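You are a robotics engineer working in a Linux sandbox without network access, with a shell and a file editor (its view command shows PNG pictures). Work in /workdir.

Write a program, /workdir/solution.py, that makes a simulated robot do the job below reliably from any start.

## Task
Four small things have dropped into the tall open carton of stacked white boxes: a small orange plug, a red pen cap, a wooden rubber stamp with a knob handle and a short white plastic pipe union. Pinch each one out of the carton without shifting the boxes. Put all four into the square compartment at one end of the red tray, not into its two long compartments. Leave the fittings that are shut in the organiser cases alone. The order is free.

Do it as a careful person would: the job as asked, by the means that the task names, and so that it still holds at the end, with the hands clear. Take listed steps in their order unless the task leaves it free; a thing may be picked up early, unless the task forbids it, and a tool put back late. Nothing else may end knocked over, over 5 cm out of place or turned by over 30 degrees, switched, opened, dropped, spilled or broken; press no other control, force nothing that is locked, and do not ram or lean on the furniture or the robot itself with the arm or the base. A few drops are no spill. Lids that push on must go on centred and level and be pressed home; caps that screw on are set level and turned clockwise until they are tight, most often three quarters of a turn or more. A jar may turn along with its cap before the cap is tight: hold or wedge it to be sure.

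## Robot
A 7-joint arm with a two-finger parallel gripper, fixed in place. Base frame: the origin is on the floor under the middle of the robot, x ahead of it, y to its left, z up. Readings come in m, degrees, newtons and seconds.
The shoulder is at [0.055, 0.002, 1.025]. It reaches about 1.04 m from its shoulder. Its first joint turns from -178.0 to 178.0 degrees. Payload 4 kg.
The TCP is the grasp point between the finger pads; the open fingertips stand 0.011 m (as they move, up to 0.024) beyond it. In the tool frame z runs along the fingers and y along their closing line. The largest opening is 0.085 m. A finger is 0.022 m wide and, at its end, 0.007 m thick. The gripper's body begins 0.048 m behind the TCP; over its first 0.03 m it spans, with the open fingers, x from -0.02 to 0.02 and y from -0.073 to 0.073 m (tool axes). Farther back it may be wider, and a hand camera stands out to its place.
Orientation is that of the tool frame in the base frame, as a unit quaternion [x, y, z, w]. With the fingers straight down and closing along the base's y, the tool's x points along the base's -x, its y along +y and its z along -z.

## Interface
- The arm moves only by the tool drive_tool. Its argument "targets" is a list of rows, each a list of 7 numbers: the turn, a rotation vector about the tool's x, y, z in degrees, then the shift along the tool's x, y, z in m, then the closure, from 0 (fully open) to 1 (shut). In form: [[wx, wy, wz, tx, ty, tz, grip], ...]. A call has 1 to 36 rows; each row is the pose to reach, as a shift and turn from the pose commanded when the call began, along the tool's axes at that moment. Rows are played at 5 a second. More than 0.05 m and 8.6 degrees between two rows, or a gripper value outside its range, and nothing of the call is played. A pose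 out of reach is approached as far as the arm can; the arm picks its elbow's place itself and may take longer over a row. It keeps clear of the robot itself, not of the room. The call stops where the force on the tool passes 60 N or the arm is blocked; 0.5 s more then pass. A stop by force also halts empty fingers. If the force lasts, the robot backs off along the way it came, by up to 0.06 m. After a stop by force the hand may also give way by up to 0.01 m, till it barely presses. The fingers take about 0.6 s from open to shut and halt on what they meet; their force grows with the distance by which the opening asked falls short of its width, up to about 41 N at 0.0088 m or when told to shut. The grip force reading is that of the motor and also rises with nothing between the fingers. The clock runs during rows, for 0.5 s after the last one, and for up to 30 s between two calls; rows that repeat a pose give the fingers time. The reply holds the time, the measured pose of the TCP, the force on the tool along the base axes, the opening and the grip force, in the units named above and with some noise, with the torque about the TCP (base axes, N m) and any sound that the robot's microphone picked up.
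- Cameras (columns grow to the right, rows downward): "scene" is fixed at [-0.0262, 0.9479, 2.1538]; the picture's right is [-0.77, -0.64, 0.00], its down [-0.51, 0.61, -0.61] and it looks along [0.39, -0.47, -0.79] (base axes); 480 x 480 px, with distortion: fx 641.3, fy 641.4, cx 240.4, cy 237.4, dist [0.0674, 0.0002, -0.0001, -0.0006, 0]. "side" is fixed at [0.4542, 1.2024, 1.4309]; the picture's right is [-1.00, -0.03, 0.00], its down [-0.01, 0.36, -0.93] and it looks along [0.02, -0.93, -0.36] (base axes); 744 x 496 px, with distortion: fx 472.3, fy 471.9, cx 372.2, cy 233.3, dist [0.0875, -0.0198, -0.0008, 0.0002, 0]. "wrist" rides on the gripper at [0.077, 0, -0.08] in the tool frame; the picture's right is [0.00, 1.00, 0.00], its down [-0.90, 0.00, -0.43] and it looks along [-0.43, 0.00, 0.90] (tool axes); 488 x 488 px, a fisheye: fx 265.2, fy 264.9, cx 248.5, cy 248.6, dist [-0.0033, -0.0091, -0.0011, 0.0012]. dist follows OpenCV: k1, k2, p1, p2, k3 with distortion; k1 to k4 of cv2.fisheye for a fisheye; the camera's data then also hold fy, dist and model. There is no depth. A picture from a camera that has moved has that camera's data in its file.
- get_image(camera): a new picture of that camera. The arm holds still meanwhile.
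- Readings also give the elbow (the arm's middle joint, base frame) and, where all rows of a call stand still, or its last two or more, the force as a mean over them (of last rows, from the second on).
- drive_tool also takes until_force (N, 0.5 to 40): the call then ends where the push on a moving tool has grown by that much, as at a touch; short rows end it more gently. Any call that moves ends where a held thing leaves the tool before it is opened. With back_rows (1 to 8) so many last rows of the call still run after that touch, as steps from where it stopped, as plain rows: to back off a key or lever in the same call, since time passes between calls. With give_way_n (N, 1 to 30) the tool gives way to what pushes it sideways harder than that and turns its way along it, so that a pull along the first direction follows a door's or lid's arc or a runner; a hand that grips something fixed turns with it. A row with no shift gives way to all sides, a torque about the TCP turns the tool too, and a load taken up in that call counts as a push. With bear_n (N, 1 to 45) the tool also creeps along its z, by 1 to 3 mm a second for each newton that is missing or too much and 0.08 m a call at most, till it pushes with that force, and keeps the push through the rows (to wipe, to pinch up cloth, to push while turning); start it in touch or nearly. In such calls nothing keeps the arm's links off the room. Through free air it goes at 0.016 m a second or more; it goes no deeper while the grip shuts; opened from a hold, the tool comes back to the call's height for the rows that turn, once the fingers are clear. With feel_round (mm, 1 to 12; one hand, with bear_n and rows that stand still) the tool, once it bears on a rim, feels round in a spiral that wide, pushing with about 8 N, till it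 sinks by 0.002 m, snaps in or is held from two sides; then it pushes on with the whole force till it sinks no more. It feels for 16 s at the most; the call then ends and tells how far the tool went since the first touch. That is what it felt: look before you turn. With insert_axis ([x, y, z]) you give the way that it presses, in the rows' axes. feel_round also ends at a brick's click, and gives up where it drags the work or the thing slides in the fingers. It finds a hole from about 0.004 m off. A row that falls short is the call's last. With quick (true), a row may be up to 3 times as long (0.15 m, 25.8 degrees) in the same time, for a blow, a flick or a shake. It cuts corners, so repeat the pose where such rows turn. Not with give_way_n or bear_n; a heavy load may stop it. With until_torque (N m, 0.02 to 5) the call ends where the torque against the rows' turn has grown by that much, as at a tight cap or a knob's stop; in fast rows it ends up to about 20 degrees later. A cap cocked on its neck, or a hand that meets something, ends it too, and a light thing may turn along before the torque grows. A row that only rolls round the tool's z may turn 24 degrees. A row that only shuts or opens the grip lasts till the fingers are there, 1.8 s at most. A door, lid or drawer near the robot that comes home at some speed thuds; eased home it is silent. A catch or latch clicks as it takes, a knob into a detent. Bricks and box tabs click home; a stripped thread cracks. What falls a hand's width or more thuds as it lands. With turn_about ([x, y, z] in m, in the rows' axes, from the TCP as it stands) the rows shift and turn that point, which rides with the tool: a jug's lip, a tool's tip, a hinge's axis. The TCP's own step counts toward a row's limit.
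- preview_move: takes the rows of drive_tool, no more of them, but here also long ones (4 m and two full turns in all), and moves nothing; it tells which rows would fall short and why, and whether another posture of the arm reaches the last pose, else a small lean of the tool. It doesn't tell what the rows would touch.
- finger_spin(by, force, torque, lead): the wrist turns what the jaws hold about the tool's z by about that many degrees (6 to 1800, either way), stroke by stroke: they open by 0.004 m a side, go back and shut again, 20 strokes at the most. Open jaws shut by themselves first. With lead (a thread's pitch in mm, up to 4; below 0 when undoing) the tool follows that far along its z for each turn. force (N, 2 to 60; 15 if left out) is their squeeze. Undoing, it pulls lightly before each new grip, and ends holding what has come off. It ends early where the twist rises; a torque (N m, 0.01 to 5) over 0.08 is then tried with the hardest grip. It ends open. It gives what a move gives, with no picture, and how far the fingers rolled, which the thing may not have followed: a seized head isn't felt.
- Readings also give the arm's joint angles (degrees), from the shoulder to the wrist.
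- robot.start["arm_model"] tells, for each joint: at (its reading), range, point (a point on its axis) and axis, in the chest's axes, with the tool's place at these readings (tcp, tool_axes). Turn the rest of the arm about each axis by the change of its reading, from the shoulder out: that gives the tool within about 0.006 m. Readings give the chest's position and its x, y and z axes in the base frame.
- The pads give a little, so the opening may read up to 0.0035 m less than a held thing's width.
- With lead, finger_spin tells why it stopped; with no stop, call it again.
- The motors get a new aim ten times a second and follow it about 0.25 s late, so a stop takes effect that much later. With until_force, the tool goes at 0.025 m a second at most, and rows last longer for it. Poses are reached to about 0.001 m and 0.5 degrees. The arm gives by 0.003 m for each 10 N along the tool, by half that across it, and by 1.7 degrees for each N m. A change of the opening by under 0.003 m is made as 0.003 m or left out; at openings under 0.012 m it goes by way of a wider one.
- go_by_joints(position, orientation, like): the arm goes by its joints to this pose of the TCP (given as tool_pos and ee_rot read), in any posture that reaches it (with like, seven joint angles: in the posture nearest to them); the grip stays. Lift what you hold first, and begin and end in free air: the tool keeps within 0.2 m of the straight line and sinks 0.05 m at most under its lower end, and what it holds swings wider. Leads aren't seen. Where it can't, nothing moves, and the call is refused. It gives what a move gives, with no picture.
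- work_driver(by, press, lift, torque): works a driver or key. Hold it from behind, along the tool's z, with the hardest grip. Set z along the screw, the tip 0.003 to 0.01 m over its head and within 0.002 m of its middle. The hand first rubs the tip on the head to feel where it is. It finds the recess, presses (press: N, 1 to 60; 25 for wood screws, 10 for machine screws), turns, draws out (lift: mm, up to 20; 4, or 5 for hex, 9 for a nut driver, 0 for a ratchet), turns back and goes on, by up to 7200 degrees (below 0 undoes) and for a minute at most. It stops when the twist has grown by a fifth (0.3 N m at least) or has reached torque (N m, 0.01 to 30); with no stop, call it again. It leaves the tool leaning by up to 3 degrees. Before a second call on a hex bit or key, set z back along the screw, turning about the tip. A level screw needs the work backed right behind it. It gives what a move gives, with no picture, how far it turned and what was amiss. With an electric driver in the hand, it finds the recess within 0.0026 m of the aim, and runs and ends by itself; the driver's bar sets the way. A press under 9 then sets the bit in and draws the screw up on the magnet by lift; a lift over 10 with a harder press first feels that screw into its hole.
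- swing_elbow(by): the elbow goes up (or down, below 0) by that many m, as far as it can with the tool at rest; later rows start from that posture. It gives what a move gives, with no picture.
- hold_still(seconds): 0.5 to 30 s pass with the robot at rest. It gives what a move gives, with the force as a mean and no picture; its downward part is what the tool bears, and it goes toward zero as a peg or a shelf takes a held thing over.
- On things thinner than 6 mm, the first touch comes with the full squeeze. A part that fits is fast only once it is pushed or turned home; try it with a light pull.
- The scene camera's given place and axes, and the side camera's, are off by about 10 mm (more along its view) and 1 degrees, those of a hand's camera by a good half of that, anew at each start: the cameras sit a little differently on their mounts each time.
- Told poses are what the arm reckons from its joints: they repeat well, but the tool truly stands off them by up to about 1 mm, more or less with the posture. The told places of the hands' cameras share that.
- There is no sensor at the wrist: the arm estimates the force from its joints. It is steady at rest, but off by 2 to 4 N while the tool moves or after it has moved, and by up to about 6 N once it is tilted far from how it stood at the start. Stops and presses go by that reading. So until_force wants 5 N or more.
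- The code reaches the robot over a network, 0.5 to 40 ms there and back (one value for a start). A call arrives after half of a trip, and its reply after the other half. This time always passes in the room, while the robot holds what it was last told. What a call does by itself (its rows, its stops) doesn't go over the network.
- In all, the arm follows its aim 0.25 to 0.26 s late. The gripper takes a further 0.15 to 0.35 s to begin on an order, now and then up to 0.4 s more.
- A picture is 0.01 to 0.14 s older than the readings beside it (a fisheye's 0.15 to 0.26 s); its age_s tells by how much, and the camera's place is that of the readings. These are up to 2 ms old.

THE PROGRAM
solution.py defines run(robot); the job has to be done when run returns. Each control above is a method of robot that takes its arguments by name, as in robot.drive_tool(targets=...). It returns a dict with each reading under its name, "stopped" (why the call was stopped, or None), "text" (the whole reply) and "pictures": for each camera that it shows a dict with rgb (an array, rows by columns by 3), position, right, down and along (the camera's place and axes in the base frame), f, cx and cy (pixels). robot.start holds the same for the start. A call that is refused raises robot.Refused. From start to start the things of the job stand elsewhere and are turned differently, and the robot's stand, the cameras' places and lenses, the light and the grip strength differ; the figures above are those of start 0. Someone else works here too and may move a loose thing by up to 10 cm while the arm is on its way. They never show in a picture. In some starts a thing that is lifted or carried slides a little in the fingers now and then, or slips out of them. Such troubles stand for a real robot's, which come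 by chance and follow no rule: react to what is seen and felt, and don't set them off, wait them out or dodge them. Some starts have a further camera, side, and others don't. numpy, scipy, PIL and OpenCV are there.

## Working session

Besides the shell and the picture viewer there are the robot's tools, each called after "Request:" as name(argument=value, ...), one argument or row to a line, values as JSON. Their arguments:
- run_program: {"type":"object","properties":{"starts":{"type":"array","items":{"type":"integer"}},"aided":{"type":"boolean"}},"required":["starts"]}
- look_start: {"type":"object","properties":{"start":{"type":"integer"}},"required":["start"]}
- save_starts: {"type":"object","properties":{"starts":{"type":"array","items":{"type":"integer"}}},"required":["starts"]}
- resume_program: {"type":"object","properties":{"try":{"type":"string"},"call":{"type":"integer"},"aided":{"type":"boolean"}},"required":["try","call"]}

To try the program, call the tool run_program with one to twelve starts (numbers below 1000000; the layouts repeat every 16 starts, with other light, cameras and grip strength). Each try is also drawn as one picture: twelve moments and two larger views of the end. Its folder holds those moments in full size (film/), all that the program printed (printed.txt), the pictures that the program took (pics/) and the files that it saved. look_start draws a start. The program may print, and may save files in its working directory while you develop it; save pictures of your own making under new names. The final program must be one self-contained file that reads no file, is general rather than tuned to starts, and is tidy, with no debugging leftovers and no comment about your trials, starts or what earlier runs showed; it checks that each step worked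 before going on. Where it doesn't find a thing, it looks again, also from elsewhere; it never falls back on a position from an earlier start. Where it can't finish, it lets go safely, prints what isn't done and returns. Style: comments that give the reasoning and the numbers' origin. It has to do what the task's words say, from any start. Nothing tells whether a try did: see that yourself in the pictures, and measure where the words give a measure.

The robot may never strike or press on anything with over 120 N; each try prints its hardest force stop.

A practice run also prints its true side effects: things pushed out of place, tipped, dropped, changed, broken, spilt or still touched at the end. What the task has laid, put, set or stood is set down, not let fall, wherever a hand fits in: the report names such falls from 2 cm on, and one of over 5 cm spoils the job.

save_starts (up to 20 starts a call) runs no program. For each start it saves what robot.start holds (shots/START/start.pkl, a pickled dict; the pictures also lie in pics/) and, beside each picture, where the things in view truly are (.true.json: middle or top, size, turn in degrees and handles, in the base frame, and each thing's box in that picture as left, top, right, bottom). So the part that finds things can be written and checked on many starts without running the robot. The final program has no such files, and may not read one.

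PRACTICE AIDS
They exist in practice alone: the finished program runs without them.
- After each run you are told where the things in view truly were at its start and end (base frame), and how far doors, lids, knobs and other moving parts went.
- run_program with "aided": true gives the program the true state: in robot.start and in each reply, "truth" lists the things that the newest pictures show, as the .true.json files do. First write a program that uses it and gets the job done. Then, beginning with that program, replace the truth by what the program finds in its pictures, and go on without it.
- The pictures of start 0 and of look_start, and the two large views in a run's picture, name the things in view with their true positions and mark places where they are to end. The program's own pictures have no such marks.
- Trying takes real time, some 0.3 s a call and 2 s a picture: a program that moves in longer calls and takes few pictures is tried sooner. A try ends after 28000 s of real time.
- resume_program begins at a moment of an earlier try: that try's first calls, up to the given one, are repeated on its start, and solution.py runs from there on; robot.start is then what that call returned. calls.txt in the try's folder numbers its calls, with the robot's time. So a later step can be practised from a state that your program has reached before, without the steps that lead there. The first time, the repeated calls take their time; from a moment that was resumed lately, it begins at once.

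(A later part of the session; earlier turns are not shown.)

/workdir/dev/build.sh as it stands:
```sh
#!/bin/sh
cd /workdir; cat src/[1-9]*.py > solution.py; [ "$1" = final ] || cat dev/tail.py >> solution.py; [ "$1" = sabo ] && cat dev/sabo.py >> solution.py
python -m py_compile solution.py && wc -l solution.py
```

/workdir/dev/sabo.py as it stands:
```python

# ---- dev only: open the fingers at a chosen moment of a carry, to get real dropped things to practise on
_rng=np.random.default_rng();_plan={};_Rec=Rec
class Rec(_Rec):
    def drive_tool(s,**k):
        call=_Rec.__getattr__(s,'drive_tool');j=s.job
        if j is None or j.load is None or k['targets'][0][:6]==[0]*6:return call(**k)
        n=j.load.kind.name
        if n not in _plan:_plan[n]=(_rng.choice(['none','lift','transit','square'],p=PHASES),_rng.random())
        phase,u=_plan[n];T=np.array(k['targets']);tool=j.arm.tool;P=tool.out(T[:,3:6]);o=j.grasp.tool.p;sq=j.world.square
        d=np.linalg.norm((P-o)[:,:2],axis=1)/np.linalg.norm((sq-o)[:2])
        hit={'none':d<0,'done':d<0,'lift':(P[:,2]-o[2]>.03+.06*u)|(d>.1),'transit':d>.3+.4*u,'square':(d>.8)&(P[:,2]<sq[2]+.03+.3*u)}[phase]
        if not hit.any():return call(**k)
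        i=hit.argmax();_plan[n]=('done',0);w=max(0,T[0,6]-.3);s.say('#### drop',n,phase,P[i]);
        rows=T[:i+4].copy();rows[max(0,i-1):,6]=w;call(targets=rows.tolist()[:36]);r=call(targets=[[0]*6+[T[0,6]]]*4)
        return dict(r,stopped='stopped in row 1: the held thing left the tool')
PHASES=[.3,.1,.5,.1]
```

View /workdir/runs/030_start16/film.png

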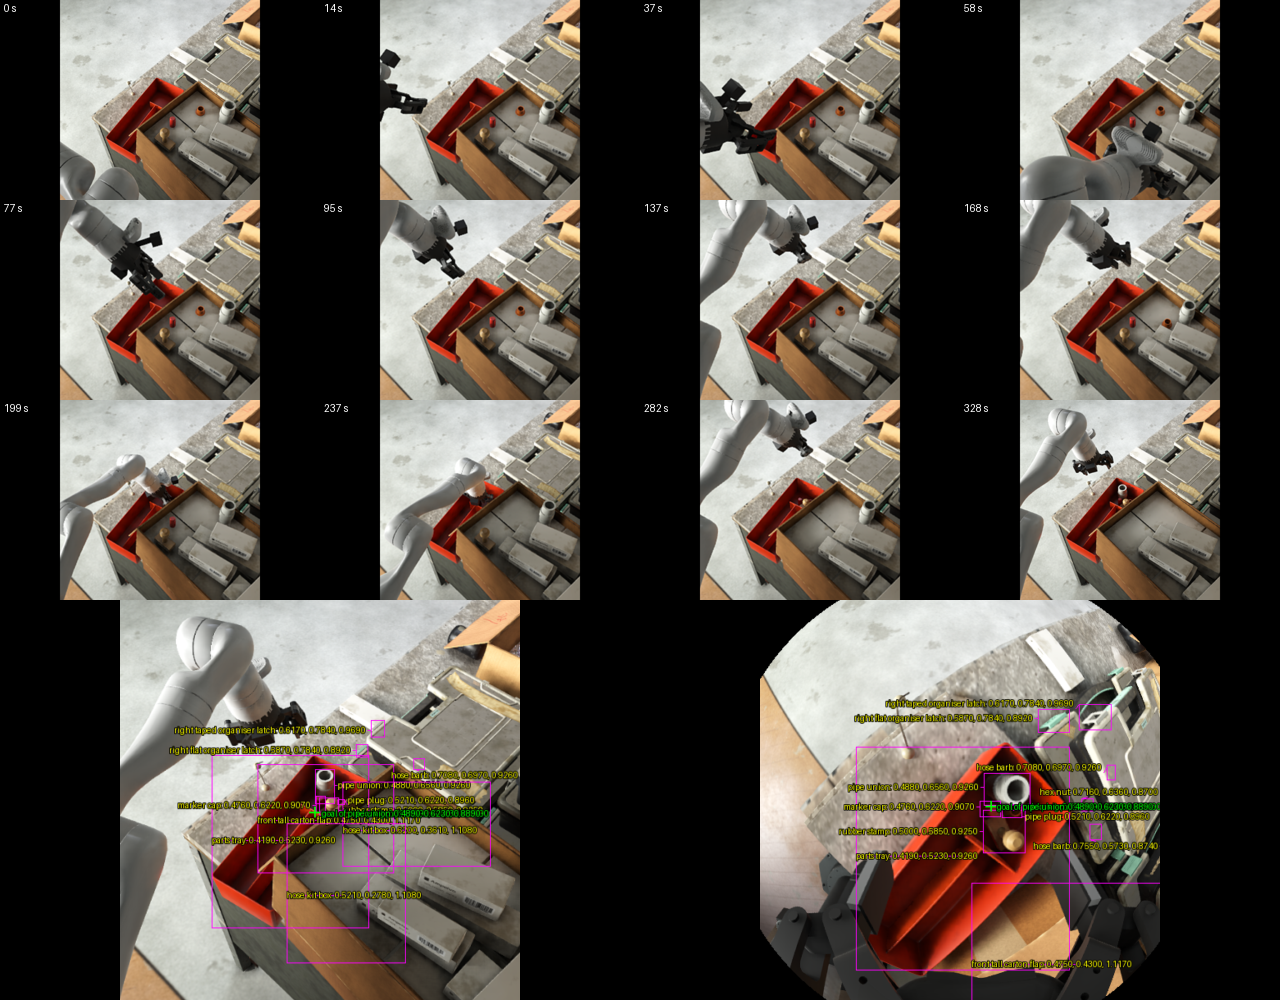

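```bash
cd /workdir && sed -n 1,290p src/4_plan.py
```

```text
# --------------------------------------------------------------------------------------------------- planning

ENOUGH = 0.009          # clearance beyond this gains nothing: pose and model errors add up to some 3 mm
TIGHT = 0.003           # less than this may end in a touch
FLOOR_GAP = 0.0025      # of the fingertips over a floor
GRIP_DEPTH = 0.011      # by which a held spot should lie inside the fingertips: half a pad's width
PLAYS = (0.016, 0.01)   # by which the fingers open wider than a thing: less fits tighter spots, but needs a better aim
RELEASE_PLAY = 0.009    # by which they open to let it go
OVER_FLOOR = (0, 0.024, 0.04)   # the floor; just over the plug and the stamp's base; the most that may be left to fall
FAIR = -4               # the merit of a grasp and a set-down that each leave some 3 mm


@dataclass(frozen=True, eq=False)
class Load:
    """A thing in the fingers."""
    kind: Kind
    held: Frame             # its frame in the tool's
    width: float
    up: np.ndarray          # what was up where it rested, in its own axes

    @property
    def release(self):
        return min(round(self.width + RELEASE_PLAY, 3), FULL_OPENING)

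    @property
    def likeness(self):
        """Loads that agree in this allow the same set-downs."""
        axis = self.held.R[:, 0 if self.kind.base else 2]
        return self.width, *np.round(np.r_[self.held.R @ self.up * (20 if self.up[2] > 0.9 else 6), np.abs(axis) * 3,
                                           np.abs(self.kind.middle(self.held)) * 60])

    @cached_property
    def body(self):
        return self.held.out(self.kind.points)

    @cached_property
    def fingers(self):
        """The part of the hand that can get below the tray's rim."""
        hand = hand_points(self.release)
        return hand[hand[:, 2] > -0.118]

    @cached_property
    def rests(self):
        """The frames in which it may be let go over the origin of a floor, with the fingers above that floor."""
        kind, up, askew = self.kind, self.up, np.tan(15 * DEG)
        ups = [UP, -UP] if kind in (PLUG, UNION) else [UP]
        if up[2] < 0.9:
            # What doesn't stand may land 15 degrees askew and settle, which gives the hand more ways in.
            ups += [up + askew * side * self.held.R[axis] for axis, side in ((0, 0), (0, 1), (0, -1), (1, 1), (1, -1))]
        elif kind is PLUG:
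            # So may the plug, which tips over only at 60 degrees.
            ups.append(UP - askew * np.append(unit(self.held.R[2, :2]), 0))
        axes = [Rotation.align_vectors([UP], [u])[0].as_matrix() for u in ups if (self.held.R @ unit(u))[2] < -0.55]
        frames = [Frame(np.array([*(-R[:2, 2] * kind.height / 2), -(kind.points @ R[2]).min()]), R) for R in axes]
        return [frame for frame in frames if (frame @ self.held.inverse).out(self.fingers)[:, 2].min() > 0.001]


@dataclass(frozen=True, eq=False)
class Move:
    """A tool pose at a thing, with its clearance and its merit."""
    tool: Frame
    room: float
    merit: float


@dataclass(frozen=True, eq=False)
class Grasp(Move):
    load: Load
    aim: np.ndarray
    span: float             # of the thing between the pads, before they turn it into line
    opening: float
    away: np.ndarray = None     # the step from here to where the hand is clear of the thing and what is round it


@dataclass(frozen=True, eq=False)
class Hook(Move):
    """A corner of the shut fingers in the plug's bore, to draw the plug along its floor."""
    away: np.ndarray
    pull: np.ndarray
    plug: Frame             # where the pull should leave it
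    opening = 0.0


def tightness(room):
    """The cost of a clearance: 1 at 4 mm, and e times as much for each 3 mm less."""
    return np.exp((0.004 - room) / 0.003)


def best_first(bounds, exact, most):
    """Yield (index, value) by falling exact(index), which is worked out only where its bound asks for it."""
    known = {}
    for index in np.argsort(-bounds)[:most]:
        while known and max(known.values()) >= bounds[index]:
            top = max(known, key=known.get)
            yield top, known.pop(top)
        value = exact(index)
        if value > -np.inf:
            known[index] = value
    yield from sorted(known.items(), key=lambda item: -item[1])


class Planner:
    def __init__(self, arm, world):
        self.arm, self.world = arm, world
        self.searches = 0       # so that a search that is made again tries other aims
        self.loads = {}         # Kind: its last planned Load, to keep space for it even while it can't be had

    def leg(self, start, goal, step=0.012):
        """Poses along a straight line, leaning outward where the reach asks for it; None if that doesn't do."""
        (lean0, twist0), (lean1, twist1) = self.arm.lean_and_twist(start), self.arm.lean_and_twist(goal)
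        swing = np.linalg.norm(lean1 - lean0) + abs(twist1 - twist0)
        share = np.linspace(0, 1, int(max(np.linalg.norm(goal.p - start.p) / step, swing / (3 * DEG))) + 2)[1:, None]
        poses = self.arm.within_reach(start.p + share * (goal.p - start.p), lean0 + share * (lean1 - lean0),
                                      twist0 + share[:, 0] * (twist1 - twist0))
        if poses is None:
            return None
        axes = np.concatenate([start.R[None], poses.R])
        jumps = Rotation.from_matrix(np.swapaxes(axes[:-1], 1, 2) @ axes[1:]).magnitude()
        return poses if jumps.max() < 7 * DEG else None

    def room_along(self, poses, points, solids, far):
        """Clearance of the hand, what it holds, and the forearm (a 50 mm tube, with 15 mm for the elbow's drift)."""
        _, elbow, wrist = self.arm.posture(poses)
        forearm = wrist[:, None] + np.linspace(0.1, 1, 10)[:, None] * (elbow - wrist)[:, None]
        return min(clearance(solids, poses, points, far).min(), distance_to(solids, forearm, far + 0.065).min() - 0.065)

    def route(self, start, goal, points, solids):
        """Clear legs from start to goal for the hand and its load (points)."""
        with suppress(NoWay):
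            return self.plain_route(start, goal, points, solids)
        out, back = self.escape(start, points, solids), self.escape(goal, points, solids)[::-1]
        return [*map(self.leg, out, out[1:]), *self.plain_route(out[-1], back[0], points, solids),
                *map(self.leg, back, back[1:])]

    def escape(self, end, points, solids):
        """Poses from a hemmed-in one, as under a flap, to one from where the hand can go straight up.

        They are found by a random tree over place, lean and twist, with a turn counted by how far it moves the hand.
        """
        need = np.clip(self.room_along(stacked([end]), points, solids, ENOUGH) - 0.001, 0.001, 0.006)

        def clear(leg):
            return leg is not None and self.room_along(leg, points, solids, ENOUGH) >= need

        def free(pose):
            return clear(self.way_out(pose, max(self.world.carton.p[2] + 0.05 - pose.p[2], 0) * UP))

        if free(end):
            return [end]
        levers = np.array([1, 1, 1, 0.15, 0.15, 0.05])
        states, paths = [np.hstack([end.p, *self.arm.lean_and_twist(end)]) * levers], [[end]]
        for target in states[0] + np.random.default_rng(self.searches).normal([0, 0, 0.05, 0, 0, 0], 0.07, (1500, 6)):
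            nearest = np.linalg.norm(states - target, axis=1).argmin()
            state = states[nearest] + 0.025 * unit(target - states[nearest])
            p, lean, twist = np.split(state / levers, [3, 5])
            leg = self.leg(paths[nearest][-1], Frame(p, hand_axes(lean, twist[0])))
            if clear(leg) and self.leg(leg[-1], paths[nearest][-1]) is not None:
                states.append(state)
                paths.append(paths[nearest] + [leg[-1]])
                if free(leg[-1]):
                    return paths[-1]
        raise NoWay("no clear way for the hand")

    def plain_route(self, start, goal, points, solids):
        """Legs from start to goal: straight if that is clear, else up, across and down, stepping aside if need be."""
        ends = self.room_along(stacked([start, goal]), points, solids, 0.025)
        top = max(start.p[2], goal.p[2])
        asides = [np.zeros(3)] + [np.append(r * bearing(a), rise) for r, rise, a in
                                  grid([0.02, 0.04, 0.08], [0, 0.04, 0.08], np.arange(12) * 30 * DEG)]
        checked = {}

        def clear_leg(a, b, need):
            key = (a.p.tobytes(), a.R.tobytes(), b.p.tobytes(), b.R.tobytes())
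            if key not in checked:
                poses = self.leg(a, b)
                checked[key] = poses, -1 if poses is None else self.room_along(poses, points, solids, 0.025)
            return checked[key][0] if checked[key][1] >= need else None

        def way_up(end, z, need, downward):
            for x, y, knee in end.p + asides:
                corners = self.arm.within_reach(np.array([[x, y, knee], [x, y, z]]), *self.arm.lean_and_twist(end))
                if corners is None or knee > z:
                    continue
                pairs = [(b, a) if downward else (a, b) for a, b in ((end, corners[0]), (corners[0], corners[1]))
                         if np.linalg.norm(a.p - b.p) > 0.002]
                if all(clear_leg(a, b, need) for a, b in pairs):
                    return [clear_leg(a, b, need) for a, b in (pairs[::-1] if downward else pairs)], corners[1]
            return None, None

        for wish in (0.02, 0.012, 0.006):
            need = np.clip(ends - 0.001, 0.001, wish)
            straight = clear_leg(start, goal, need)
            if straight is not None:
                return [straight]
            for z in np.arange(top, max(top, self.world.carton.p[2] + 0.2) + 0.01, 0.025):
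                rise, first = way_up(start, z, need, False)
                fall, last = way_up(goal, z, need, True)
                across = None if rise is None or fall is None else clear_leg(first, last, need)
                if across is not None:
                    return rise + [across] + fall
        raise NoWay("no clear way for the hand")

    def vantages(self, target, count, height, spread, points):
        """Poses at one height that show a target from sides as different as can be, in a short order."""
        arm, world = self.arm, self.world
        x, y, roll = grid(*[np.linspace(-spread, spread, 11)] * 2, np.array([-35, 0, 35]) * DEG).T
        p = np.c_[target[0] + x, target[1] + y, np.full(len(x), height)]
        twist, toward = arm.azimuth(p) + roll, -np.c_[x, y]
        # The camera looks back at the fingers by 25 degrees, and the target belongs a little over the picture's middle.
        lean = 0.7 * unit(toward) * np.arctan2(np.hypot(x, y), height + 0.1 - target[2])[:, None]
        tools, good = arm.leaned(p, lean + 18 * DEG * bearing(twist), twist)
        eyes = tools.out([CAMERA_ON_TOOL])[:, 0]
        sight = np.einsum("nji,nj->ni", tools.R, unit(target - eyes))
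        backward, sideways = np.arctan2(-sight[:, 0], sight[:, 2]), np.arcsin(sight[:, 1])
        good &= (backward > -8 * DEG) & (backward < 36 * DEG) & (np.abs(sideways) < 30 * DEG)
        good &= np.hypot(x, y) <= spread
        # With the hand or the wrist over the shoulder, the first joint would have to whirl round.
        for part, least in ((tools.p, 0.25), (arm.posture(tools)[2], 0.1)):
            good &= np.linalg.norm((part - arm.shoulder)[:, :2], axis=1) > least
        good &= ~hidden([solid.shrunk(0.002) for solid in world.fixtures() if solid.distance(target) > 0], target, eyes)
        # Of the room little is known, so the hand stays over the ground between the robot, the carton and the tray.
        corners = grid([-1, 1], [-1, 1], [0])
        ground = ConvexHull(np.vstack([world.carton.out(corners * [*CARTON_HALF, 0])[:, :2],
                                       world.tray.out(corners * [*np.add(TRAY_HALF, 0.1), 0])[:, :2],
                                       arm.shoulder[:2] + 0.3 * bearing(np.arange(12) * 30 * DEG)])).equations
        good &= (tools.out(points[::20])[..., :2] @ ground[:, :2].T + ground[:, 2]).max((1, 2)) < 0
        good[good] = clearance(world.obstacles(), tools[good], points, 0.03) > 0.025
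        if not good.any():
            return []
        tools, traits = tools[good], np.c_[unit(eyes - target), 0.15 * roll][good]
        chosen = [np.linalg.norm(traits[:, :2], axis=1).argmin()]
        while len(chosen) < min(count, len(tools)):
            chosen.append(cKDTree(traits[chosen]).query(traits)[0].argmax())
        order = [arm.tool]
        while chosen:
            order.append(tools[chosen.pop(np.linalg.norm(tools.p[chosen] - order[-1].p, axis=1).argmin())])
        return order[1:]

    def way_out(self, tool, step):
        """The straight way from a pose at a thing; None if the arm can't follow it."""
        return self.leg(tool, Frame(tool.p + step, tool.R), step=0.008)

    def lift(self, tool, points, away):
        """The way out for the hand and its load, slanted a little if that draws them off what stands beside them."""
        solids, ways = self.world.obstacles(), []
        for slant in [np.zeros(2)] + [r * bearing(a) for r in (0.1, 0.25) for a in np.arange(8) * np.pi / 4]:
            way = self.way_out(tool, away + away[2] * np.append(slant, 0))
            if way is not None:
                ways.append((tightness(clearance(solids, way, points, ENOUGH)).mean() + 0.2 * np.hypot(*slant), way))
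        if not ways:
            raise NoWay("the arm can't lift from here")
        return min(ways, key=lambda item: item[0])[1]

    def pinches(self, kind, hold, aims, slack):
        """The tool poses that take a thing by one hold, its frames in them, their costs, and their aims.

        An aim is a row of: the fingers' lean and its bearing, their twist from shutting square to the faces that they
        meet, and how far the held spot lies off the pads' middle and inside their tips. Aims that can't work drop out.
        """
        thing, (lean, heading, twist, aside, inside) = self.world.things[kind], aims.T
        axis, spot = thing.R[:, 2], thing.out([[hold.x, 0, hold.z]])[0]
        fingers = swung(lean[:, None] * bearing(heading)) @ -UP
        line = np.cross(fingers, UP if abs(axis[2]) > 0.98 else axis) if hold.along is None else thing.R[:, hold.along]
        across = unit(np.cross(line, fingers))
        axes = np.stack([across, np.cross(fingers, across), fingers], -1) @ yawed(twist)
        closing = axes[..., 1]
        if hold.along is None:
            square = unit(closing - np.outer(closing @ axis, axis))
        else:
            square = unit(np.outer(closing @ line, line))
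        skew = np.arccos(np.clip((closing * square).sum(1), -1, 1))
        offset = aside[:, None] * axes[..., 0] - (tip_depth(hold.width) - inside)[:, None] * fingers
        # To spare the floor (or the plug's flange) the hand is raised, as long as 3 mm of the pads still hold.
        floor = thing.out(kind.points)[:, 2].min() + (0.0025 if kind is PLUG and axis[2] > 0.9 else 0)
        tips = grid([-0.011, 0.011], np.array([-1, 1]) * (hold.width / 2 + 0.014), [tip_depth(hold.width - 0.003)])
        raised = np.maximum(floor + FLOOR_GAP - Frame(spot + offset, axes).out(tips)[..., 2].min(1), 0)
        offset += raised[:, None] * UP
        tools, off_middle = Frame(spot + offset, axes), np.abs((offset * axes[..., 0]).sum(1))
        usable = (self.arm.reaches(tools, spare=3) & (skew < slack) & (np.abs(closing[:, 2]) < 0.6)
                  & (inside + raised * fingers[:, 2] > 0.003) & (off_middle < 0.0085))
        behind = hand_points(FULL_OPENING)[hand_points(FULL_OPENING)[:, 2] < -0.06]
        usable[usable] = tools[usable].out(behind[::3])[..., 2].min(1) > floor + 0.01
        # A pinch that is askew turns the thing into line. No wider part of the thing may come between the pads.
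        squared = Frame(spot, turn(unit(np.cross(closing, square)) * skew[:, None])) @ Frame(offset, axes)
        pad = box_points([-0.011, hold.width / 2 + 0.001, -0.015], [0.011, hold.width / 2 + 0.002, tips[0, 2]], 0.0025)
        pads = np.vstack([pad, pad * [1, -1, 1]])
        usable[usable] = clearance(kind.solids, thing.inverse @ squared[usable], pads, 0.002) > 0
        # Better a hand that stands straight, with its last joint near the middle and its camera on the upper side.
        costs = (hold.cost + 0.3 * lean + 0.05 * np.abs(self.arm.posture(tools)[0][:, 6]) + 2 * skew
```

```bash
cd /workdir && sed -n 291,542p src/4_plan.py
```

```text
                 + 0.5 * np.maximum(-axes[:, 2, 0], 0) + 50 * (raised + off_middle + np.abs(inside - GRIP_DEPTH)))
        return tools[usable], squared[usable].inverse @ thing, costs[usable], aims[usable]

    def choices(self, kind, hold, aims, slack, sieves):
        """Grasps for the aims and each play of the fingers, best first, with a rough clearance that may be below 0.

        Each sieve tries every so-manyth of the hand's points, and passes on the best so many poses.
        """
        thing, solids, found = self.world.things[kind], self.world.obstacles(but=kind), []
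        tools, held, costs, aims = self.pinches(kind, hold, aims, slack)
        x, y, z = np.moveaxis((tools.inverse @ thing).out(kind.points), -1, 0)
        between = (np.abs(x) < 0.012) & (z < tip_depth(hold.width))
        spans = np.maximum(np.ceil((np.abs(y) * between).max(1, initial=0) * 1000 - 0.5) / 500, hold.width)
        for span, play in itertools.product(np.unique(spans[spans < FULL_OPENING - 0.004]), PLAYS):
            opening, picks = min(span + play, FULL_OPENING), np.flatnonzero(spans == span)
            for every, most in sieves:
                gaps = distance_to(solids, tools[picks].out(hand_points(opening)[::every]), ENOUGH)
                # Among poses that collide, those are better that do so at fewer points.
                totals = costs[picks] + tightness(np.maximum(gaps.min(1), 0)) + (gaps < 0.001).sum(1) * every / 5
                best = np.argsort(totals)[:most]
                picks, totals, rooms = picks[best], totals[best], gaps.min(1)[best]
            found += [Grasp(tools[i], room, -total - tightness((opening - span) / 2),
                            Load(kind, held[i], hold.width, thing.R[2]), aims[i], span, opening)
                      for i, room, total in zip(picks, rooms, totals)]
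        return sorted(found, key=lambda grasp: -grasp.merit)

    def loose_choices(self, kind, hold):
        """For a thing that is hemmed in: aims at random, and then ever closer round the best of them."""
        low, high = np.array([[0, -np.pi, -np.pi, -0.008, 0.005], [62 * DEG, np.pi, np.pi, 0.008, 0.014]])
        random, sieves = np.random.default_rng(self.searches), ((41, 300), (5, 40), (1, 40))
        found = self.choices(kind, hold, random.uniform(low, high, (20000, 5)), kind.slack, sieves)
        for spread in (1, 0.7, 0.5, 0.3) if found else ():
            aims = np.repeat([grasp.aim for grasp in found[:20]], 40, 0)
            aims += random.normal(0, spread, aims.shape) * [5 * DEG, 12 * DEG, 10 * DEG, 0.003, 0.002]
            aims[:, [0, 3, 4]] = np.clip(aims, low, high)[:, [0, 3, 4]]
            found = sorted(found + self.choices(kind, hold, aims, kind.slack, sieves), key=lambda grasp: -grasp.merit)
        return found

    def grasps(self, kind, loose=False):
        """The clear grasps of a thing, best first. As a rule they are square and in the middle of the pads."""
        thing, solids, choices = self.world.things[kind], self.world.obstacles(but=kind), []
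        own = [solid.within(thing) for solid in kind.solids]
        aims = grid(np.r_[0.5, 7, 13:53:3] * DEG, self.arm.azimuth(thing.p) + np.arange(36) * 10 * DEG, [0, np.pi], [0],
                    [GRIP_DEPTH])
        for hold in kind.holds:
            found = (self.loose_choices(kind, hold) if loose
                     else self.choices(kind, hold, aims, 12 * DEG, ((41, 1000), (5, 1000))))
            choices += [grasp for grasp in found if grasp.room > 0.001]

        def merit(index):
            grasp = choices[index]
            away, room = self.way_in(grasp.tool, hand_points(grasp.opening), self.clear_height(kind), solids, own)
            choices[index] = replace(grasp, room=room, away=away,
                                     merit=grasp.merit + tightness(grasp.room) - tightness(room))
            return -np.inf if away is None else choices[index].merit

        return (choices[index] for index, _ in best_first(np.array([grasp.merit for grasp in choices]), merit, 600))

    def way_in(self, tool, hand, height, solids, own):
        """The step back from a pose at a thing (own) up to a height, or None; and the room along it.

        The hand comes straight down if it can, or along its fingers, or else as slanted as it must, as under a flap.
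        """
        def rooms(poses, points):
            return clearance(solids, poses, points, ENOUGH) * (clearance(own, poses, points, 0.002) > 0.0005)

        slants = [np.append(r * bearing(a), 1) for r, a in grid([0.3, 0.6, 1, 2], np.arange(12) * 30 * DEG)]
        steps = (height - tool.p[2]) * np.vstack([UP, tool.R[:, 2] / tool.R[2, 2], *slants])
        best, there = (None, 0.001), rooms(stacked([tool]), hand)[0]
        rough = np.full(len(steps), 0.6 * there)
        for tried in (slice(0, 1), slice(1, None)):
            for share in (0.1, 0.25, 0.5, 0.75, 1):
                left = np.arange(len(steps))[tried][rough[tried] > 0.001]
                poses = Frame(tool.p + share * steps[left], np.tile(tool.R, (len(left), 1, 1)))
                rough[left] = np.minimum(rough[left], rooms(poses, hand[::5]))
            for index in np.arange(len(steps))[tried][np.argsort(-rough[tried], kind="stable")[:4]]:
                way = self.way_out(tool, steps[index]) if rough[index] > best[1] else None
                if way is not None and rooms(way, hand).min() > 0:
                    room = min(there, self.room_along(way, hand, solids, ENOUGH))
                    best = max(best, (steps[index], room), key=lambda item: item[1])
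            if best[1] > 0.6 * there:
                break
        return best

    def room_to_pinch(self, kind):
        """The clearance of the best square grasp, or if that is tight of the best loose one."""
        room = next((grasp.room for grasp in self.grasps(kind)), 0)
        return room if room > TIGHT else next((grasp.room for grasp in self.grasps(kind, loose=True)), room)

    def hooks(self):
        """Clear tool poses with the lowest corner of the fingertips 3 mm deep in the plug's bore, roomiest first."""
        plug, hand, depth = self.world.things[PLUG], hand_points(Hook.opening), 0.003
        lean, heading, twist = grid(np.arange(30, 56, 5), np.arange(0, 360, 5), np.arange(0, 360, 10)).T * DEG
        axes = hand_axes(lean[:, None] * bearing(heading), twist)
        # Three edges rise from that corner. Where they pass the rim they have to lie 2 mm inside the bore.
        rising = axes * np.sign(axes[:, 2:])
        corner = np.einsum("nij,nj->ni", axes, [0, 0, tip_depth(0)] - np.sign(axes[:, 2]) * [0.011, 0.0075, 0])
        cuts = rising * depth / np.maximum(rising[:, 2:], 0.01)
        middle = cuts.mean(2)
        fits = np.linalg.norm(cuts - middle[..., None], axis=1).max(1) < PLUG.bore - 0.002
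        tools = Frame(plug.p + PLUG.height * UP - corner - middle, axes)[fits]
        tools = tools[self.arm.reaches(tools, spare=3)]
        tools = tools[tools.out(hand[::5])[..., 2].min(1) > plug.p[2] + 0.008]
        rooms = clearance(self.world.obstacles(but=PLUG), tools, hand[::3], 2 * ENOUGH)
        return tools[np.argsort(-rooms)[:(rooms > TIGHT).sum()]]

    def hook(self):
        """A way to draw the plug into the open, if it stands too hemmed in to be pinched; else None."""
        plug, hand, solids = self.world.things[PLUG], hand_points(Hook.opening), self.world.obstacles(but=PLUG)
        if plug.R[2, 2] < 0.98 or self.room_to_pinch(PLUG) > TIGHT:
            return None
        ways = [(tool, *self.way_in(tool, hand, self.clear_height(PLUG), solids, [])) for tool in self.hooks()[:24]]
        ways = sorted((way for way in ways if way[2] > TIGHT), key=lambda way: -way[2])
        free, found = min(clearance(solids, stacked([plug]), PLUG.points, ENOUGH)[0] - 0.001, TIGHT), []
        for length, angle in grid([0.03, 0.045, 0.06], np.arange(12) * 30 * DEG):
            # The plug falls some 5 mm behind, as the corner has play in the bore.
            pull = length * np.append(bearing(angle), 0)
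            path = level_frame(np.linspace(plug.p, plug.p + pull - 0.005 * unit(pull), 12), np.zeros(12))
            for tool, away, room in ways if clearance(solids, path, PLUG.points, ENOUGH).min() > free else ():
                along = self.way_out(tool, pull)
                out = along and self.way_out(along[-1], away)
                room = min(room, self.room_along(stacked([along, out]), hand, solids, ENOUGH)) if out else 0
                if room > TIGHT:
                    then = Planner(self.arm, self.world.with_thing(PLUG, path[-1])).room_to_pinch(PLUG)
                    hook = Hook(tool, room, -tightness(room) - tightness(then), away, pull, path[-1])
                    if min(room, then) > 2 * TIGHT:
                        return hook
                    found += [hook] * bool(then > TIGHT)
                    break
        return max(found, key=lambda hook: hook.merit, default=None)

    def clear_height(self, kind):
        """Where the TCP has the fingertips clear of a thing and of the rim round it."""
        thing = self.world.things[kind]
        top = thing.out(kind.points)[:, 2].max()
        for rim, half in ((self.world.carton, CARTON_HALF), (self.world.tray, TRAY_HALF)):
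            if (np.abs(rim.into(thing.p)[:2]) < np.array(half) + 0.03).all() and thing.p[2] > rim.p[2] - 0.1:
                top = max(top, rim.p[2])
        return top + 0.045

    def places(self, load, spacing, over=0.0):
        """The tool poses that put a load on (or over) the square compartment's floor, and a rough clearance each."""
        tray, kind = self.world.tray, load.kind
        x, y, yaw = grid(*[np.arange(low + 0.012, high - 0.011, spacing) for low, high in zip(SQUARE_LOW, SQUARE_HIGH)],
                         np.arange(0, 2 * np.pi, spacing * 2000 * DEG)).T
        on_floor, found = tray @ Frame(np.c_[x, y, np.full(len(x), TRAY_FLOOR + over)], yawed(yaw)), [self.arm.tool]
        for rest in load.rests:
            tools = on_floor @ rest @ load.held.inverse
            tools = tools[self.arm.reaches(tools, spare=3)]
            found.append(tools[clearance(self.tray_limits(kind), tools, load.body[::9], 0.002) > 0.001])
        tools = stacked(found)[1:]
        tools = tools[clearance(self.tray_solids(kind), tools, load.fingers[::23], 0.002) > 0.001]
        room = np.minimum(clearance(self.tray_limits(kind), tools, load.body[::3], ENOUGH),
                          clearance(self.tray_solids(kind), tools, load.fingers[::5], ENOUGH))
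        return tools[room > 0.001], room[room > 0.001]

    def tray_solids(self, kind):
        return [solid for solid in self.world.obstacles(but=kind) if solid.distance(self.world.tray.p) < 0.45]

    def tray_limits(self, kind):
        """For a thing, the gap in the cross divider counts as a wall, so that none juts into a long compartment."""
        return self.tray_solids(kind) + [
            block([0, -TRAY_HALF[1], TRAY_FLOOR], [SQUARE_LOW[0], TRAY_HALF[1], DIVIDER_TOP]).within(self.world.tray)]

    def reserve(self, loads):
        """Share out the compartment among loads that come in this order; returns the space that the later ones need.

        Each load in turn moves to its best place while the others stand, from a few different beginnings.
        """
        options = [self.places(load, 0.0075) for load in loads if len(loads) > 1]
        if not options or not all(len(tools) for tools, room in options):
            return np.zeros((0, 3))
        shapes = [np.vstack([load.body[::2], load.fingers[::3]]) for load in loads]

        @lru_cache(maxsize=None)
        def crowding(mover, other, pick):
            tools, fixed = options[mover][0], options[other][0][pick]
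            first = loads[min(mover, other)]
            later = (fixed @ first.held).inverse @ tools if mover > other else (tools @ first.held).inverse @ fixed
            return tightness(clearance(first.kind.solids, later, shapes[max(mover, other)], 2 * ENOUGH))

        def cost(mover, picks, others):
            return tightness(options[mover][1]) + sum(crowding(mover, other, picks[other]) for other in others)

        random, everyone, results = np.random.default_rng(0), range(len(loads)), []
        for _ in range(3 * len(loads)):
            picks = [random.integers(len(tools)) for tools, room in options]
            for mover in np.tile(random.permutation(len(loads)), 3):
                picks[mover] = cost(mover, picks, [i for i in everyone if i != mover]).argmin()
            results.append((sum(cost(i, picks, range(i))[picks[i]] for i in everyone), picks))
        picks = min(results)[1]
        return np.vstack([options[i][0][picks[i]].out(shapes[i]) for i in everyone[1:]])

    def set_down(self, load, reserved):
        """The best pose in which to let go of a load: on the floor if it can be, or else on top of what lies there."""
        for over in OVER_FLOOR:
            move = self.best_place(load, reserved, over)
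            if move:
                return replace(move, merit=move.merit - 200 * over)
        raise Trouble(f"no room for the {load.kind.name}")

    def best_place(self, load, reserved, over):
        """The best of the places at one level, keeping clear of the reserved points as well; or None."""
        tools, rough = self.places(load, 0.005, over)
        solids, limits, hand = self.tray_solids(load.kind), self.tray_limits(load.kind), hand_points(load.release)
        # A lying thing may roll, so standing straight is preferred; so is a last joint near its middle.
        things = tools @ load.held
        extra = 0.03 * np.abs(self.arm.posture(tools)[0][:, 6]) + 0.3 * (np.abs(things.R[:, 2, 2]) < 0.99)
        if len(reserved):
            extra += np.minimum(tightness(clearance(load.kind.solids, things.inverse, reserved, 2 * ENOUGH)), 4)
        rooms = {}

        def merit(index):
            rooms[index] = min(clearance(solids, tools[index:index + 1], hand, ENOUGH)[0],
                               clearance(limits, tools[index:index + 1], load.body, ENOUGH)[0])
            return -tightness(rooms[index]) - extra[index] if rooms[index] > 0 else -np.inf

        laden = np.vstack([hand, load.body])
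        for index, value in itertools.islice(best_first(-tightness(rough) - extra, merit, 1000), 40):
            way = self.way_out(tools[index], (TRAY_HEIGHT + 0.02) * UP)
            if way is not None and self.room_along(way, laden, solids, ENOUGH) > rooms[index] - 0.0015:
                return Move(tools[index], rooms[index], value)
        return None

    def pick(self, kind, later):
        """The best grasp that also lets the hand into the compartment, and the space to keep for the later kinds."""
        self.loads.update((other, grasp.load) for other in later if other in self.world.things
                          for grasp in itertools.islice(self.grasps(other), 1))
        coming = [self.loads[other] for other in later if other in self.loads]
        best, total, reserved = None, -np.inf, None
        self.searches += 1
        for loose in (False, True):
            tried = set()
            for grasp in self.grasps(kind, loose):
                if len(tried) >= (10 if total > FAIR else 20) or total > grasp.merit - 0.6:
                    break
                if grasp.load.likeness in tried:
                    continue
                tried.add(grasp.load.likeness)
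                reserved = self.reserve([grasp.load] + coming) if reserved is None else reserved
                try:
                    merit = grasp.merit + self.set_down(grasp.load, reserved).merit
                except Trouble:
                    continue
                if merit > total:
                    best, total = grasp, merit
            if total > FAIR:
                break
        if best is None:
            raise Trouble(f"no clear grasp for the {kind.name}" if reserved is None else f"no room for the {kind.name}")
        self.loads[kind] = best.load
        return best, reserved
```

```bash
cd /workdir && cat src/5_see.py
```

```text
# --------------------------------------------------------------------------------------------------- pictures

BINS = 12       # of an edge's direction in a picture, 15 degrees each

# Ranges of hue and saturation, wide enough for the cameras' colour casts and for the tray's red glow.
RED, CARDBOARD = (-10, 16, 0.5, 1), (14, 48, 0.25, 1)
COLOURS = {PLUG: (5, 32, 0.55, 1), CAP: (-12, 12, 0.5, 1), STAMP: (14, 46, 0.3, 0.85), UNION: (-180, 180, 0, 0.55)}


def to_hsv(rgb):
    """Hue in degrees (red is 0), saturation and brightness."""
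    hsv = cv2.cvtColor(cv2.GaussianBlur(rgb.astype(np.float32), (0, 0), 1.0), cv2.COLOR_RGB2HSV)
    hsv[..., 0] = (hsv[..., 0] + 180) % 360 - 180
    return hsv


def coloured(hsv, colour):
    return ((hsv[..., 0] >= colour[0]) & (hsv[..., 0] <= colour[1])
            & (hsv[..., 1] >= colour[2]) & (hsv[..., 1] <= colour[3]))


class View:
    """One picture of the hand's camera, a fisheye."""

    def __init__(self, picture, tool, opening, mount):
        self.picture, self.rgb, self.tool, self.opening = picture, picture["rgb"], tool, opening
        axes = np.column_stack([picture["right"], picture["down"], picture["along"]])
        self.told = Frame(np.array(picture["position"], float), Rotation.from_matrix(axes).as_matrix())
        self.focal, self.centre = np.array([picture["f"], picture["fy"]]), np.array([picture["cx"], picture["cy"]])
        self.lens = np.array(picture["dist"][:4], float)
        self.hsv = to_hsv(self.rgb)[..., :2].astype(np.float16)
        self.remount(mount)

    def remount(self, mount):
        """Correct the camera's told frame, and mark the pixels that show neither the hand nor the lens's dark rim."""
        self.frame = self.told @ mount
        self.free = np.zeros(self.rgb.shape[:2], np.uint8)
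        cv2.circle(self.free, self.centre.round().astype(int), int(self.focal[0]), 1, -1)
        for part in hand_parts(self.opening):
            cv2.fillConvexPoly(self.free, cv2.convexHull(self.project(self.tool.out(part)).round().astype(np.int32)), 0)
        self.free = cv2.erode(self.free, np.ones((7, 7)), borderValue=0)

    def project(self, points):
        x, y, z = np.moveaxis(self.frame.into(points), -1, 0).astype(np.float32)
        k, off_axis = self.lens.astype(np.float32), np.sqrt(x * x + y * y) + np.float32(1e-9)
        angle = np.minimum(np.arctan2(off_axis, z), 1.5)
        square = angle * angle
        scale = angle * (1 + square * (k[0] + square * (k[1] + square * (k[2] + square * k[3])))) / off_axis
        return np.stack([x * scale, y * scale], -1) * self.focal.astype(np.float32) + self.centre.astype(np.float32)

    def own_rays(self, pixels):
        """Directions in the camera's axes."""
        bent = (np.asarray(pixels, float) - self.centre) / self.focal
        angles = np.linspace(0, 1.5, 600)
        radii = angles * np.polyval([*self.lens[::-1], 1], angles ** 2)
        angle = np.interp(np.linalg.norm(bent, axis=-1), radii, angles)
        return np.concatenate([unit(bent) * np.sin(angle)[..., None], np.cos(angle)[..., None]], -1)

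    def rays(self, pixels):
        return self.own_rays(pixels) @ self.frame.R.T

    def cells(self, pixels):
        """Row and column of each pixel; those outside the picture get its border, which is never free."""
        return tuple(np.clip(pixels[..., 1 - i] + 0.5, 0, self.free.shape[i] - 1).astype(np.int32) for i in (0, 1))

    def sees(self, points, solids):
        return (self.free[self.cells(self.project(points))] > 0) & ~hidden(solids, self.frame.p, points)

    def shows(self, points, colour):
        return coloured(self.hsv[self.cells(self.project(points))], colour)

    @cached_property
    def features(self):
        """SIFT features well away from the hand, whose place in the picture isn't known before the calibration."""
        points, descriptors = cv2.SIFT_create(1200, contrastThreshold=0.015).detectAndCompute(
            cv2.cvtColor(self.rgb, cv2.COLOR_RGB2GRAY), cv2.erode(self.free, np.ones((41, 41))))
        # OpenCV's SIFT doubles the picture first, which shifts its points by a quarter pixel.
        return self.own_rays(np.array([point.pt for point in points]).reshape(-1, 2) - 0.25), descriptors

    @cached_property
    def edges(self):
        """Thin edges to a fraction of a pixel: their places, normals and strengths (0 to 1)."""
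        # Grain grows with the root of the light, so this scale treats shade and sun alike.
        image = cv2.GaussianBlur(self.rgb.astype(np.float32), (0, 0), 0.9)
        light = np.sqrt(cv2.GaussianBlur(image, (0, 0), 8) + 40)
        gx, gy = cv2.Sobel(image, -1, 1, 0) / light, cv2.Sobel(image, -1, 0, 1) / light
        xx, yy, xy = (gx * gx).sum(2), (gy * gy).sum(2), 2 * (gx * gy).sum(2)
        normal, size = bearing(np.arctan2(xy, xx - yy) / 2), np.sqrt(xx + yy + np.hypot(xx - yy, xy))
        size /= np.percentile(size[self.free > 0], 25)
        steps = (normal * np.minimum(size * 30, 30000)[..., None]).astype(np.int16)
        on_edge = cv2.Canny(steps[..., 0], steps[..., 1], 45, 90, L2gradient=True) > 0
        places, normal, peak = np.argwhere(on_edge)[:, ::-1], normal[on_edge], size[on_edge]
        before, after = (ndimage.map_coordinates(size, (places + s * normal).T[::-1], order=1) for s in (-1, 1))
        shift = np.clip((before - after) / (2 * (before + after - 2 * peak) - 1e-9), -0.6, 0.6)
        return (places + normal * shift[:, None]).astype(np.float32), normal, np.minimum(peak / 5, 1)

    @lru_cache(maxsize=12)
    def edge_tables(self):
        """For each bin of direction and each pixel: the nearest edge within 20 degrees, and how dense such edges are.

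        They take 6 MB, so they are kept for no more views than one fit uses.
        """
        places, normals, strengths = self.edges
        nearest, density = [], []
        for wanted in bearing(np.arange(BINS) * np.pi / BINS):
            alike = np.flatnonzero(np.abs(normals @ wanted) > np.cos(20 * DEG))
            index, weight = np.zeros(self.free.shape, np.int32), np.zeros(self.free.shape, np.float32)
            index[self.cells(places[alike])], weight[self.cells(places[alike])] = alike, strengths[alike]
            labels = cv2.distanceTransformWithLabels((weight == 0).astype(np.uint8), cv2.DIST_L2, 5,
                                                     labelType=cv2.DIST_LABEL_PIXEL)[1]
            nearest.append(np.append(0, index[weight > 0])[labels].astype(np.uint16))
            density.append(cv2.GaussianBlur(weight, (0, 0), 8)[::4, ::4].copy())
        return np.array(nearest), np.array(density)

    def across(self, points, tangents):
        """The normals, in the picture, of edges that run along these tangents."""
        along = unit(self.project(points + 0.001 * tangents) - self.project(points))
        return np.stack([along[..., 1], -along[..., 0]], -1)

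    def match(self, pixels, normals, scale):
        """For each expected edge: the offset of the nearest like one, its fit (0 to 1), and the fit by chance."""
        (places, _, strengths), (nearest, density) = self.edges, self.edge_tables()
        bins = np.round(np.arctan2(normals[..., 1], normals[..., 0]) * BINS / np.pi).astype(np.int32) % BINS
        rows, columns = self.cells(pixels)
        index, free = nearest[bins, rows, columns], self.free[rows, columns]
        dx, dy = places[index, 0] - pixels[..., 0], places[index, 1] - pixels[..., 1]
        offset, aside = dx * normals[..., 0] + dy * normals[..., 1], dx * normals[..., 1] - dy * normals[..., 0]
        fit = strengths[index] * np.exp(-(offset / scale) ** 2 / 2 - (aside / (scale + 1)) ** 2 / 2)
        chance = 1 - np.exp(-np.float32(2.5 * scale) * density[bins, rows // 4, columns // 4])
        return offset, fit * free, chance * free


def calibrate(views):
    """The camera's true frame in its told one, and the points in the room that the views agree on.

    The arm's poses are good to a millimetre, so the mount is the one correction that makes the rays through
    matching features meet. Turning the hand between the views tells its shift from that of the room.
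    """
    matcher, pairs = cv2.BFMatcher(), []
    for (i, first), (j, second) in itertools.combinations(enumerate(views), 2):
        apart = np.linalg.norm(first.told.p - second.told.p)
        if apart > 0.015 and min(len(first.features[0]), len(second.features[0])) > 2:
            pairs += [(i, best.queryIdx, j, best.trainIdx)
                      for best, next_best in matcher.knnMatch(first.features[1], second.features[1], k=2)
                      if best.distance < 0.7 * next_best.distance]
    if len(pairs) < 60:
        raise Trouble("too few features to calibrate the camera")
    i, a, j, b = np.array(pairs).T
    offsets = np.cumsum([0] + [len(view.features[0]) for view in views])
    a, b, rays = a + offsets[i], b + offsets[j], np.vstack([view.features[0] for view in views])
    told, owner = stacked([view.told for view in views]), np.repeat(np.arange(len(views)), np.diff(offsets))

    def lines(x):
        cameras = told @ Frame(x[3:], turn(x[:3]))
        return cameras.p[owner], np.einsum("nij,nj->ni", cameras.R[owner], rays)

    def misses(x):
        eyes, directions = lines(x)
        first, second = (np.cross(eyes[b] - eyes[a], directions[k]) for k in (a, b))
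        angles = (first * directions[b]).sum(1) / np.sqrt((first ** 2 + second ** 2).sum(1) + 1e-12)
        return angles * views[0].focal[0]

    def costs(x, pixels):
        # Misses of more than some pixels count ever less. The last six terms keep the mount near its told place
        # (1 degree, 10 mm), the more firmly the fewer views there are to fix it.
        miss = misses(x)
        return np.append(np.sign(miss) * pixels * np.sqrt(np.log1p((miss / pixels) ** 2)),
                         40 / len(views) ** 2 * x / np.repeat([DEG, 0.01], 3))

    x = np.zeros(6)
    for pixels in (2, 0.3):
        x = least_squares(costs, x, args=(pixels,), x_scale=0.01).x

    # A point counts if one feature meets its matches in two other views there, at a usable angle.
    eyes, directions = lines(x)
    base, cosine = eyes[b] - eyes[a], (directions[a] * directions[b]).sum(1)
    depth = (base * (directions[a] - cosine[:, None] * directions[b])).sum(1) / (1 - cosine ** 2 + 1e-12)
    good = (np.abs(misses(x)) < 0.7) & (cosine < np.cos(8 * DEG)) & (depth > 0.1) & (depth < 1)
    points = (eyes[a] + depth[:, None] * directions[a])[good]
    repeated = cKDTree(points).query(points, k=3)[0][:, 2] < 0.004
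    return Frame(x[3:], turn(x[:3])), points[repeated]


# ------------------------------------------------------------------------------------------ fitting the models

@dataclass(frozen=True, eq=False)
class Outline:
    """Short pieces of a model's possible edges, each with the normals of the two faces that meet there."""
    points: np.ndarray
    tangents: np.ndarray
    faces: np.ndarray
    solids: list            # which hide parts of it

    def __add__(self, other):
        return Outline(np.vstack([self.points, other.points]), np.vstack([self.tangents, other.tangents]),
                       np.vstack([self.faces, other.faces]), self.solids + other.solids)

    def seen_from(self, eye, frame):
        """Points and tangents of the pieces that show: the silhouette, and sharp creases turned to the eye."""
        sight = unit(frame.into(eye) - self.points)
        facing = np.einsum("nkj,nj->nk", self.faces, sight) > 0
        sharp = (self.faces[:, 0] * self.faces[:, 1]).sum(1) < 0.6
        shown = np.flatnonzero(np.where(sharp, facing.any(1), facing[:, 0] != facing[:, 1])
                               & (np.abs((self.tangents * sight).sum(1)) < 0.95))
        shown = shown[~hidden(self.solids, frame.into(eye), self.points[shown])]
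        return frame.out(self.points[shown]), self.tangents[shown] @ frame.R.T


def straight_edge(start, end, faces, step):
    start, end = np.array(start, float), np.array(end, float)
    count = max(1, round(np.linalg.norm(end - start) / step))
    return Outline(start + (np.arange(count)[:, None] + 0.5) / count * (end - start),
                   np.tile(unit(end - start), (count, 1)), np.tile(np.array(faces, float), (count, 1, 1)), [])


def joined(outlines):
    return sum(outlines[1:], outlines[0])


def box_outline(solid, step):
    edges = []
    for axis, first, second in itertools.product(range(3), (-1, 1), (-1, 1)):
        along = solid.frame.R[:, axis] * solid.half[axis]
        faces = np.roll(solid.frame.R.T, -axis, 0)[1:] * [[first], [second]]
        middle = solid.frame.p + np.roll(solid.half, -axis)[1:] @ faces
        edges.append(straight_edge(middle - along, middle + along, faces, step))
    return replace(joined(edges), solids=[solid.shrunk(0.0005)])


@lru_cache(maxsize=None)
def thing_outline(kind):
    """Lines along its sides every 7.5 degrees, a ring at each bend of its profile, and its base; pieces of 3 mm."""
    profile = np.array(((0, kind.profile[0][1]),) + kind.profile + ((kind.bore, kind.height),)
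                       + ((kind.bore, kind.height - 0.01),) * int(kind.bore > 0))
    if kind is UNION:
        profile = np.vstack([[[kind.bore, 0.01], [kind.bore, 0]], profile[1:]])
    normals = unit(np.diff(profile, axis=0))[:, ::-1] * [1, -1]
    parts = []

    def around(pair, angle):
        return np.append(pair[0] * bearing(angle), pair[1])

    for (low, high), normal in zip(zip(profile, profile[1:]), normals):
        if high[1] > low[1]:
            for angle in np.arange(48) * 7.5 * DEG:
                faces = [around(normal, angle + side * 3.75 * DEG) for side in (-1, 1)]
                parts.append(straight_edge(around(low, angle), around(high, angle), faces, 0.003))
    for (radius, z), below, above in zip(profile[1:], normals, normals[1:]):
        if below[0] * above[1] > below[1] * above[0] and not (kind.base and z == kind.base[2]):
            angles = np.linspace(0, 2 * np.pi, round(2 * np.pi * radius / 0.003), endpoint=False)
            parts.append(Outline(np.array([around((radius, z), a) for a in angles]),
                                 np.array([around((1, 0), a + np.pi / 2) for a in angles]),
                                 np.array([[around(below, a), around(above, a)] for a in angles]), []))
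    if kind.base:
        parts.append(box_outline(kind.solids[-1], 0.003))
    cores = [block([-min(r0, r1)] * 2 + [z0], [min(r0, r1)] * 2 + [z1], round=True).shrunk(0.0005)
             for (r0, z0), (r1, z1) in zip(kind.profile, kind.profile[1:]) if z1 > z0]
    outline = joined(parts)
    return replace(outline, solids=outline.solids + cores)


def showing(outline, frame, view, solids):
    points, tangents = outline.seen_from(view.frame.p, frame)
    seen = view.sees(points, solids)
    return points[seen], tangents[seen]


def agreement(outline, frame, views, solids, scale=1.0):
    """The share of an outline's showing pieces that lie on edges beyond chance, and how many show."""
    total, count = 0.0, 0
    for view in views:
        points, tangents = showing(outline, frame, view, solids)
        _, fit, chance = view.match(view.project(points), view.across(points, tangents), scale)
        total, count = total + (fit - chance).sum(), count + len(points)
    return total / (count + 10), count


# What a fit may change: turns about x, y, z, then shifts along them.
ON_FLOOR, UPRIGHT, FREE = [2, 3, 4], [2, 3, 4, 5], [0, 1, 2, 3, 4, 5]


def refine(outline, frame, views, solids, freedom, scales=(3, 2, 1.4, 1)):
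    """Move a model till its edges lie on those of the pictures (least squares, heeding ever nearer edges only)."""
    for scale in scales:
        pieces = [[frame.inverse.out(points), tangents @ frame.R]
                  for points, tangents in (showing(outline, frame, view, solids) for view in views)]
        for _ in range(3):
            pivot = frame.out([outline.points.mean(0)])[0]
            # A little damping (a pixel's worth for 2 degrees or 1 mm) holds what the edges leave open.
            normal, pull = np.diag(np.repeat([1 / (2 * DEG), 1 / 0.001], 3) ** 2), np.zeros(6)
            for view, (points, tangents) in zip(views, pieces):
                points, tangents = frame.out(points), tangents @ frame.R.T
                pixels, normals = view.project(points), view.across(points, tangents)
                offset, fit, _ = view.match(pixels, normals, scale)
                sideways = unit(np.cross(points - view.frame.p, tangents))
                gain = ((view.project(points + 0.001 * sideways) - pixels) * normals).sum(1) / 0.001
                rows = gain[:, None] * np.c_[np.cross(points - pivot, sideways), sideways]
                normal, pull = normal + (rows.T * fit) @ rows, pull + (rows.T * fit) @ offset
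            step = np.zeros(6)
            step[freedom] = np.linalg.solve(normal[np.ix_(freedom, freedom)], pull[freedom])
            frame = Frame(pivot + step[3:] + turn(step[:3]) @ (frame.p - pivot), turn(step[:3]) @ frame.R)
    return frame
```

```bash
cd /workdir && sh dev/build.sh final && awk 'length>120' solution.py | wc -l && grep -nE "open\(|pickle|truth|np\.(save|load)|imwrite|imread|TODO|[Ss]tart [0-9]|trial|earlier run" solution.py; python -m pyflakes solution.py 2>&1 | head; tail -12 solution.py; md5sum solution.py
```

```text
2314 solution.py
0
python3.13: No module named pyflakes


def run(robot):
    job = Job(robot)
    try:
        job.work()
    except Exception as trouble:    # whatever it is, the hand mustn't be left holding a thing
        print(f"Giving up: {trouble}")
        job.let_go()
    left = job.undone()
    print("Not seen in the square compartment: " + ", ".join(kind.name for kind in left) if left
          else "All four things are in the square compartment.")
33ccc2fad44aedcc7ab141ffaec557f1  solution.py
```

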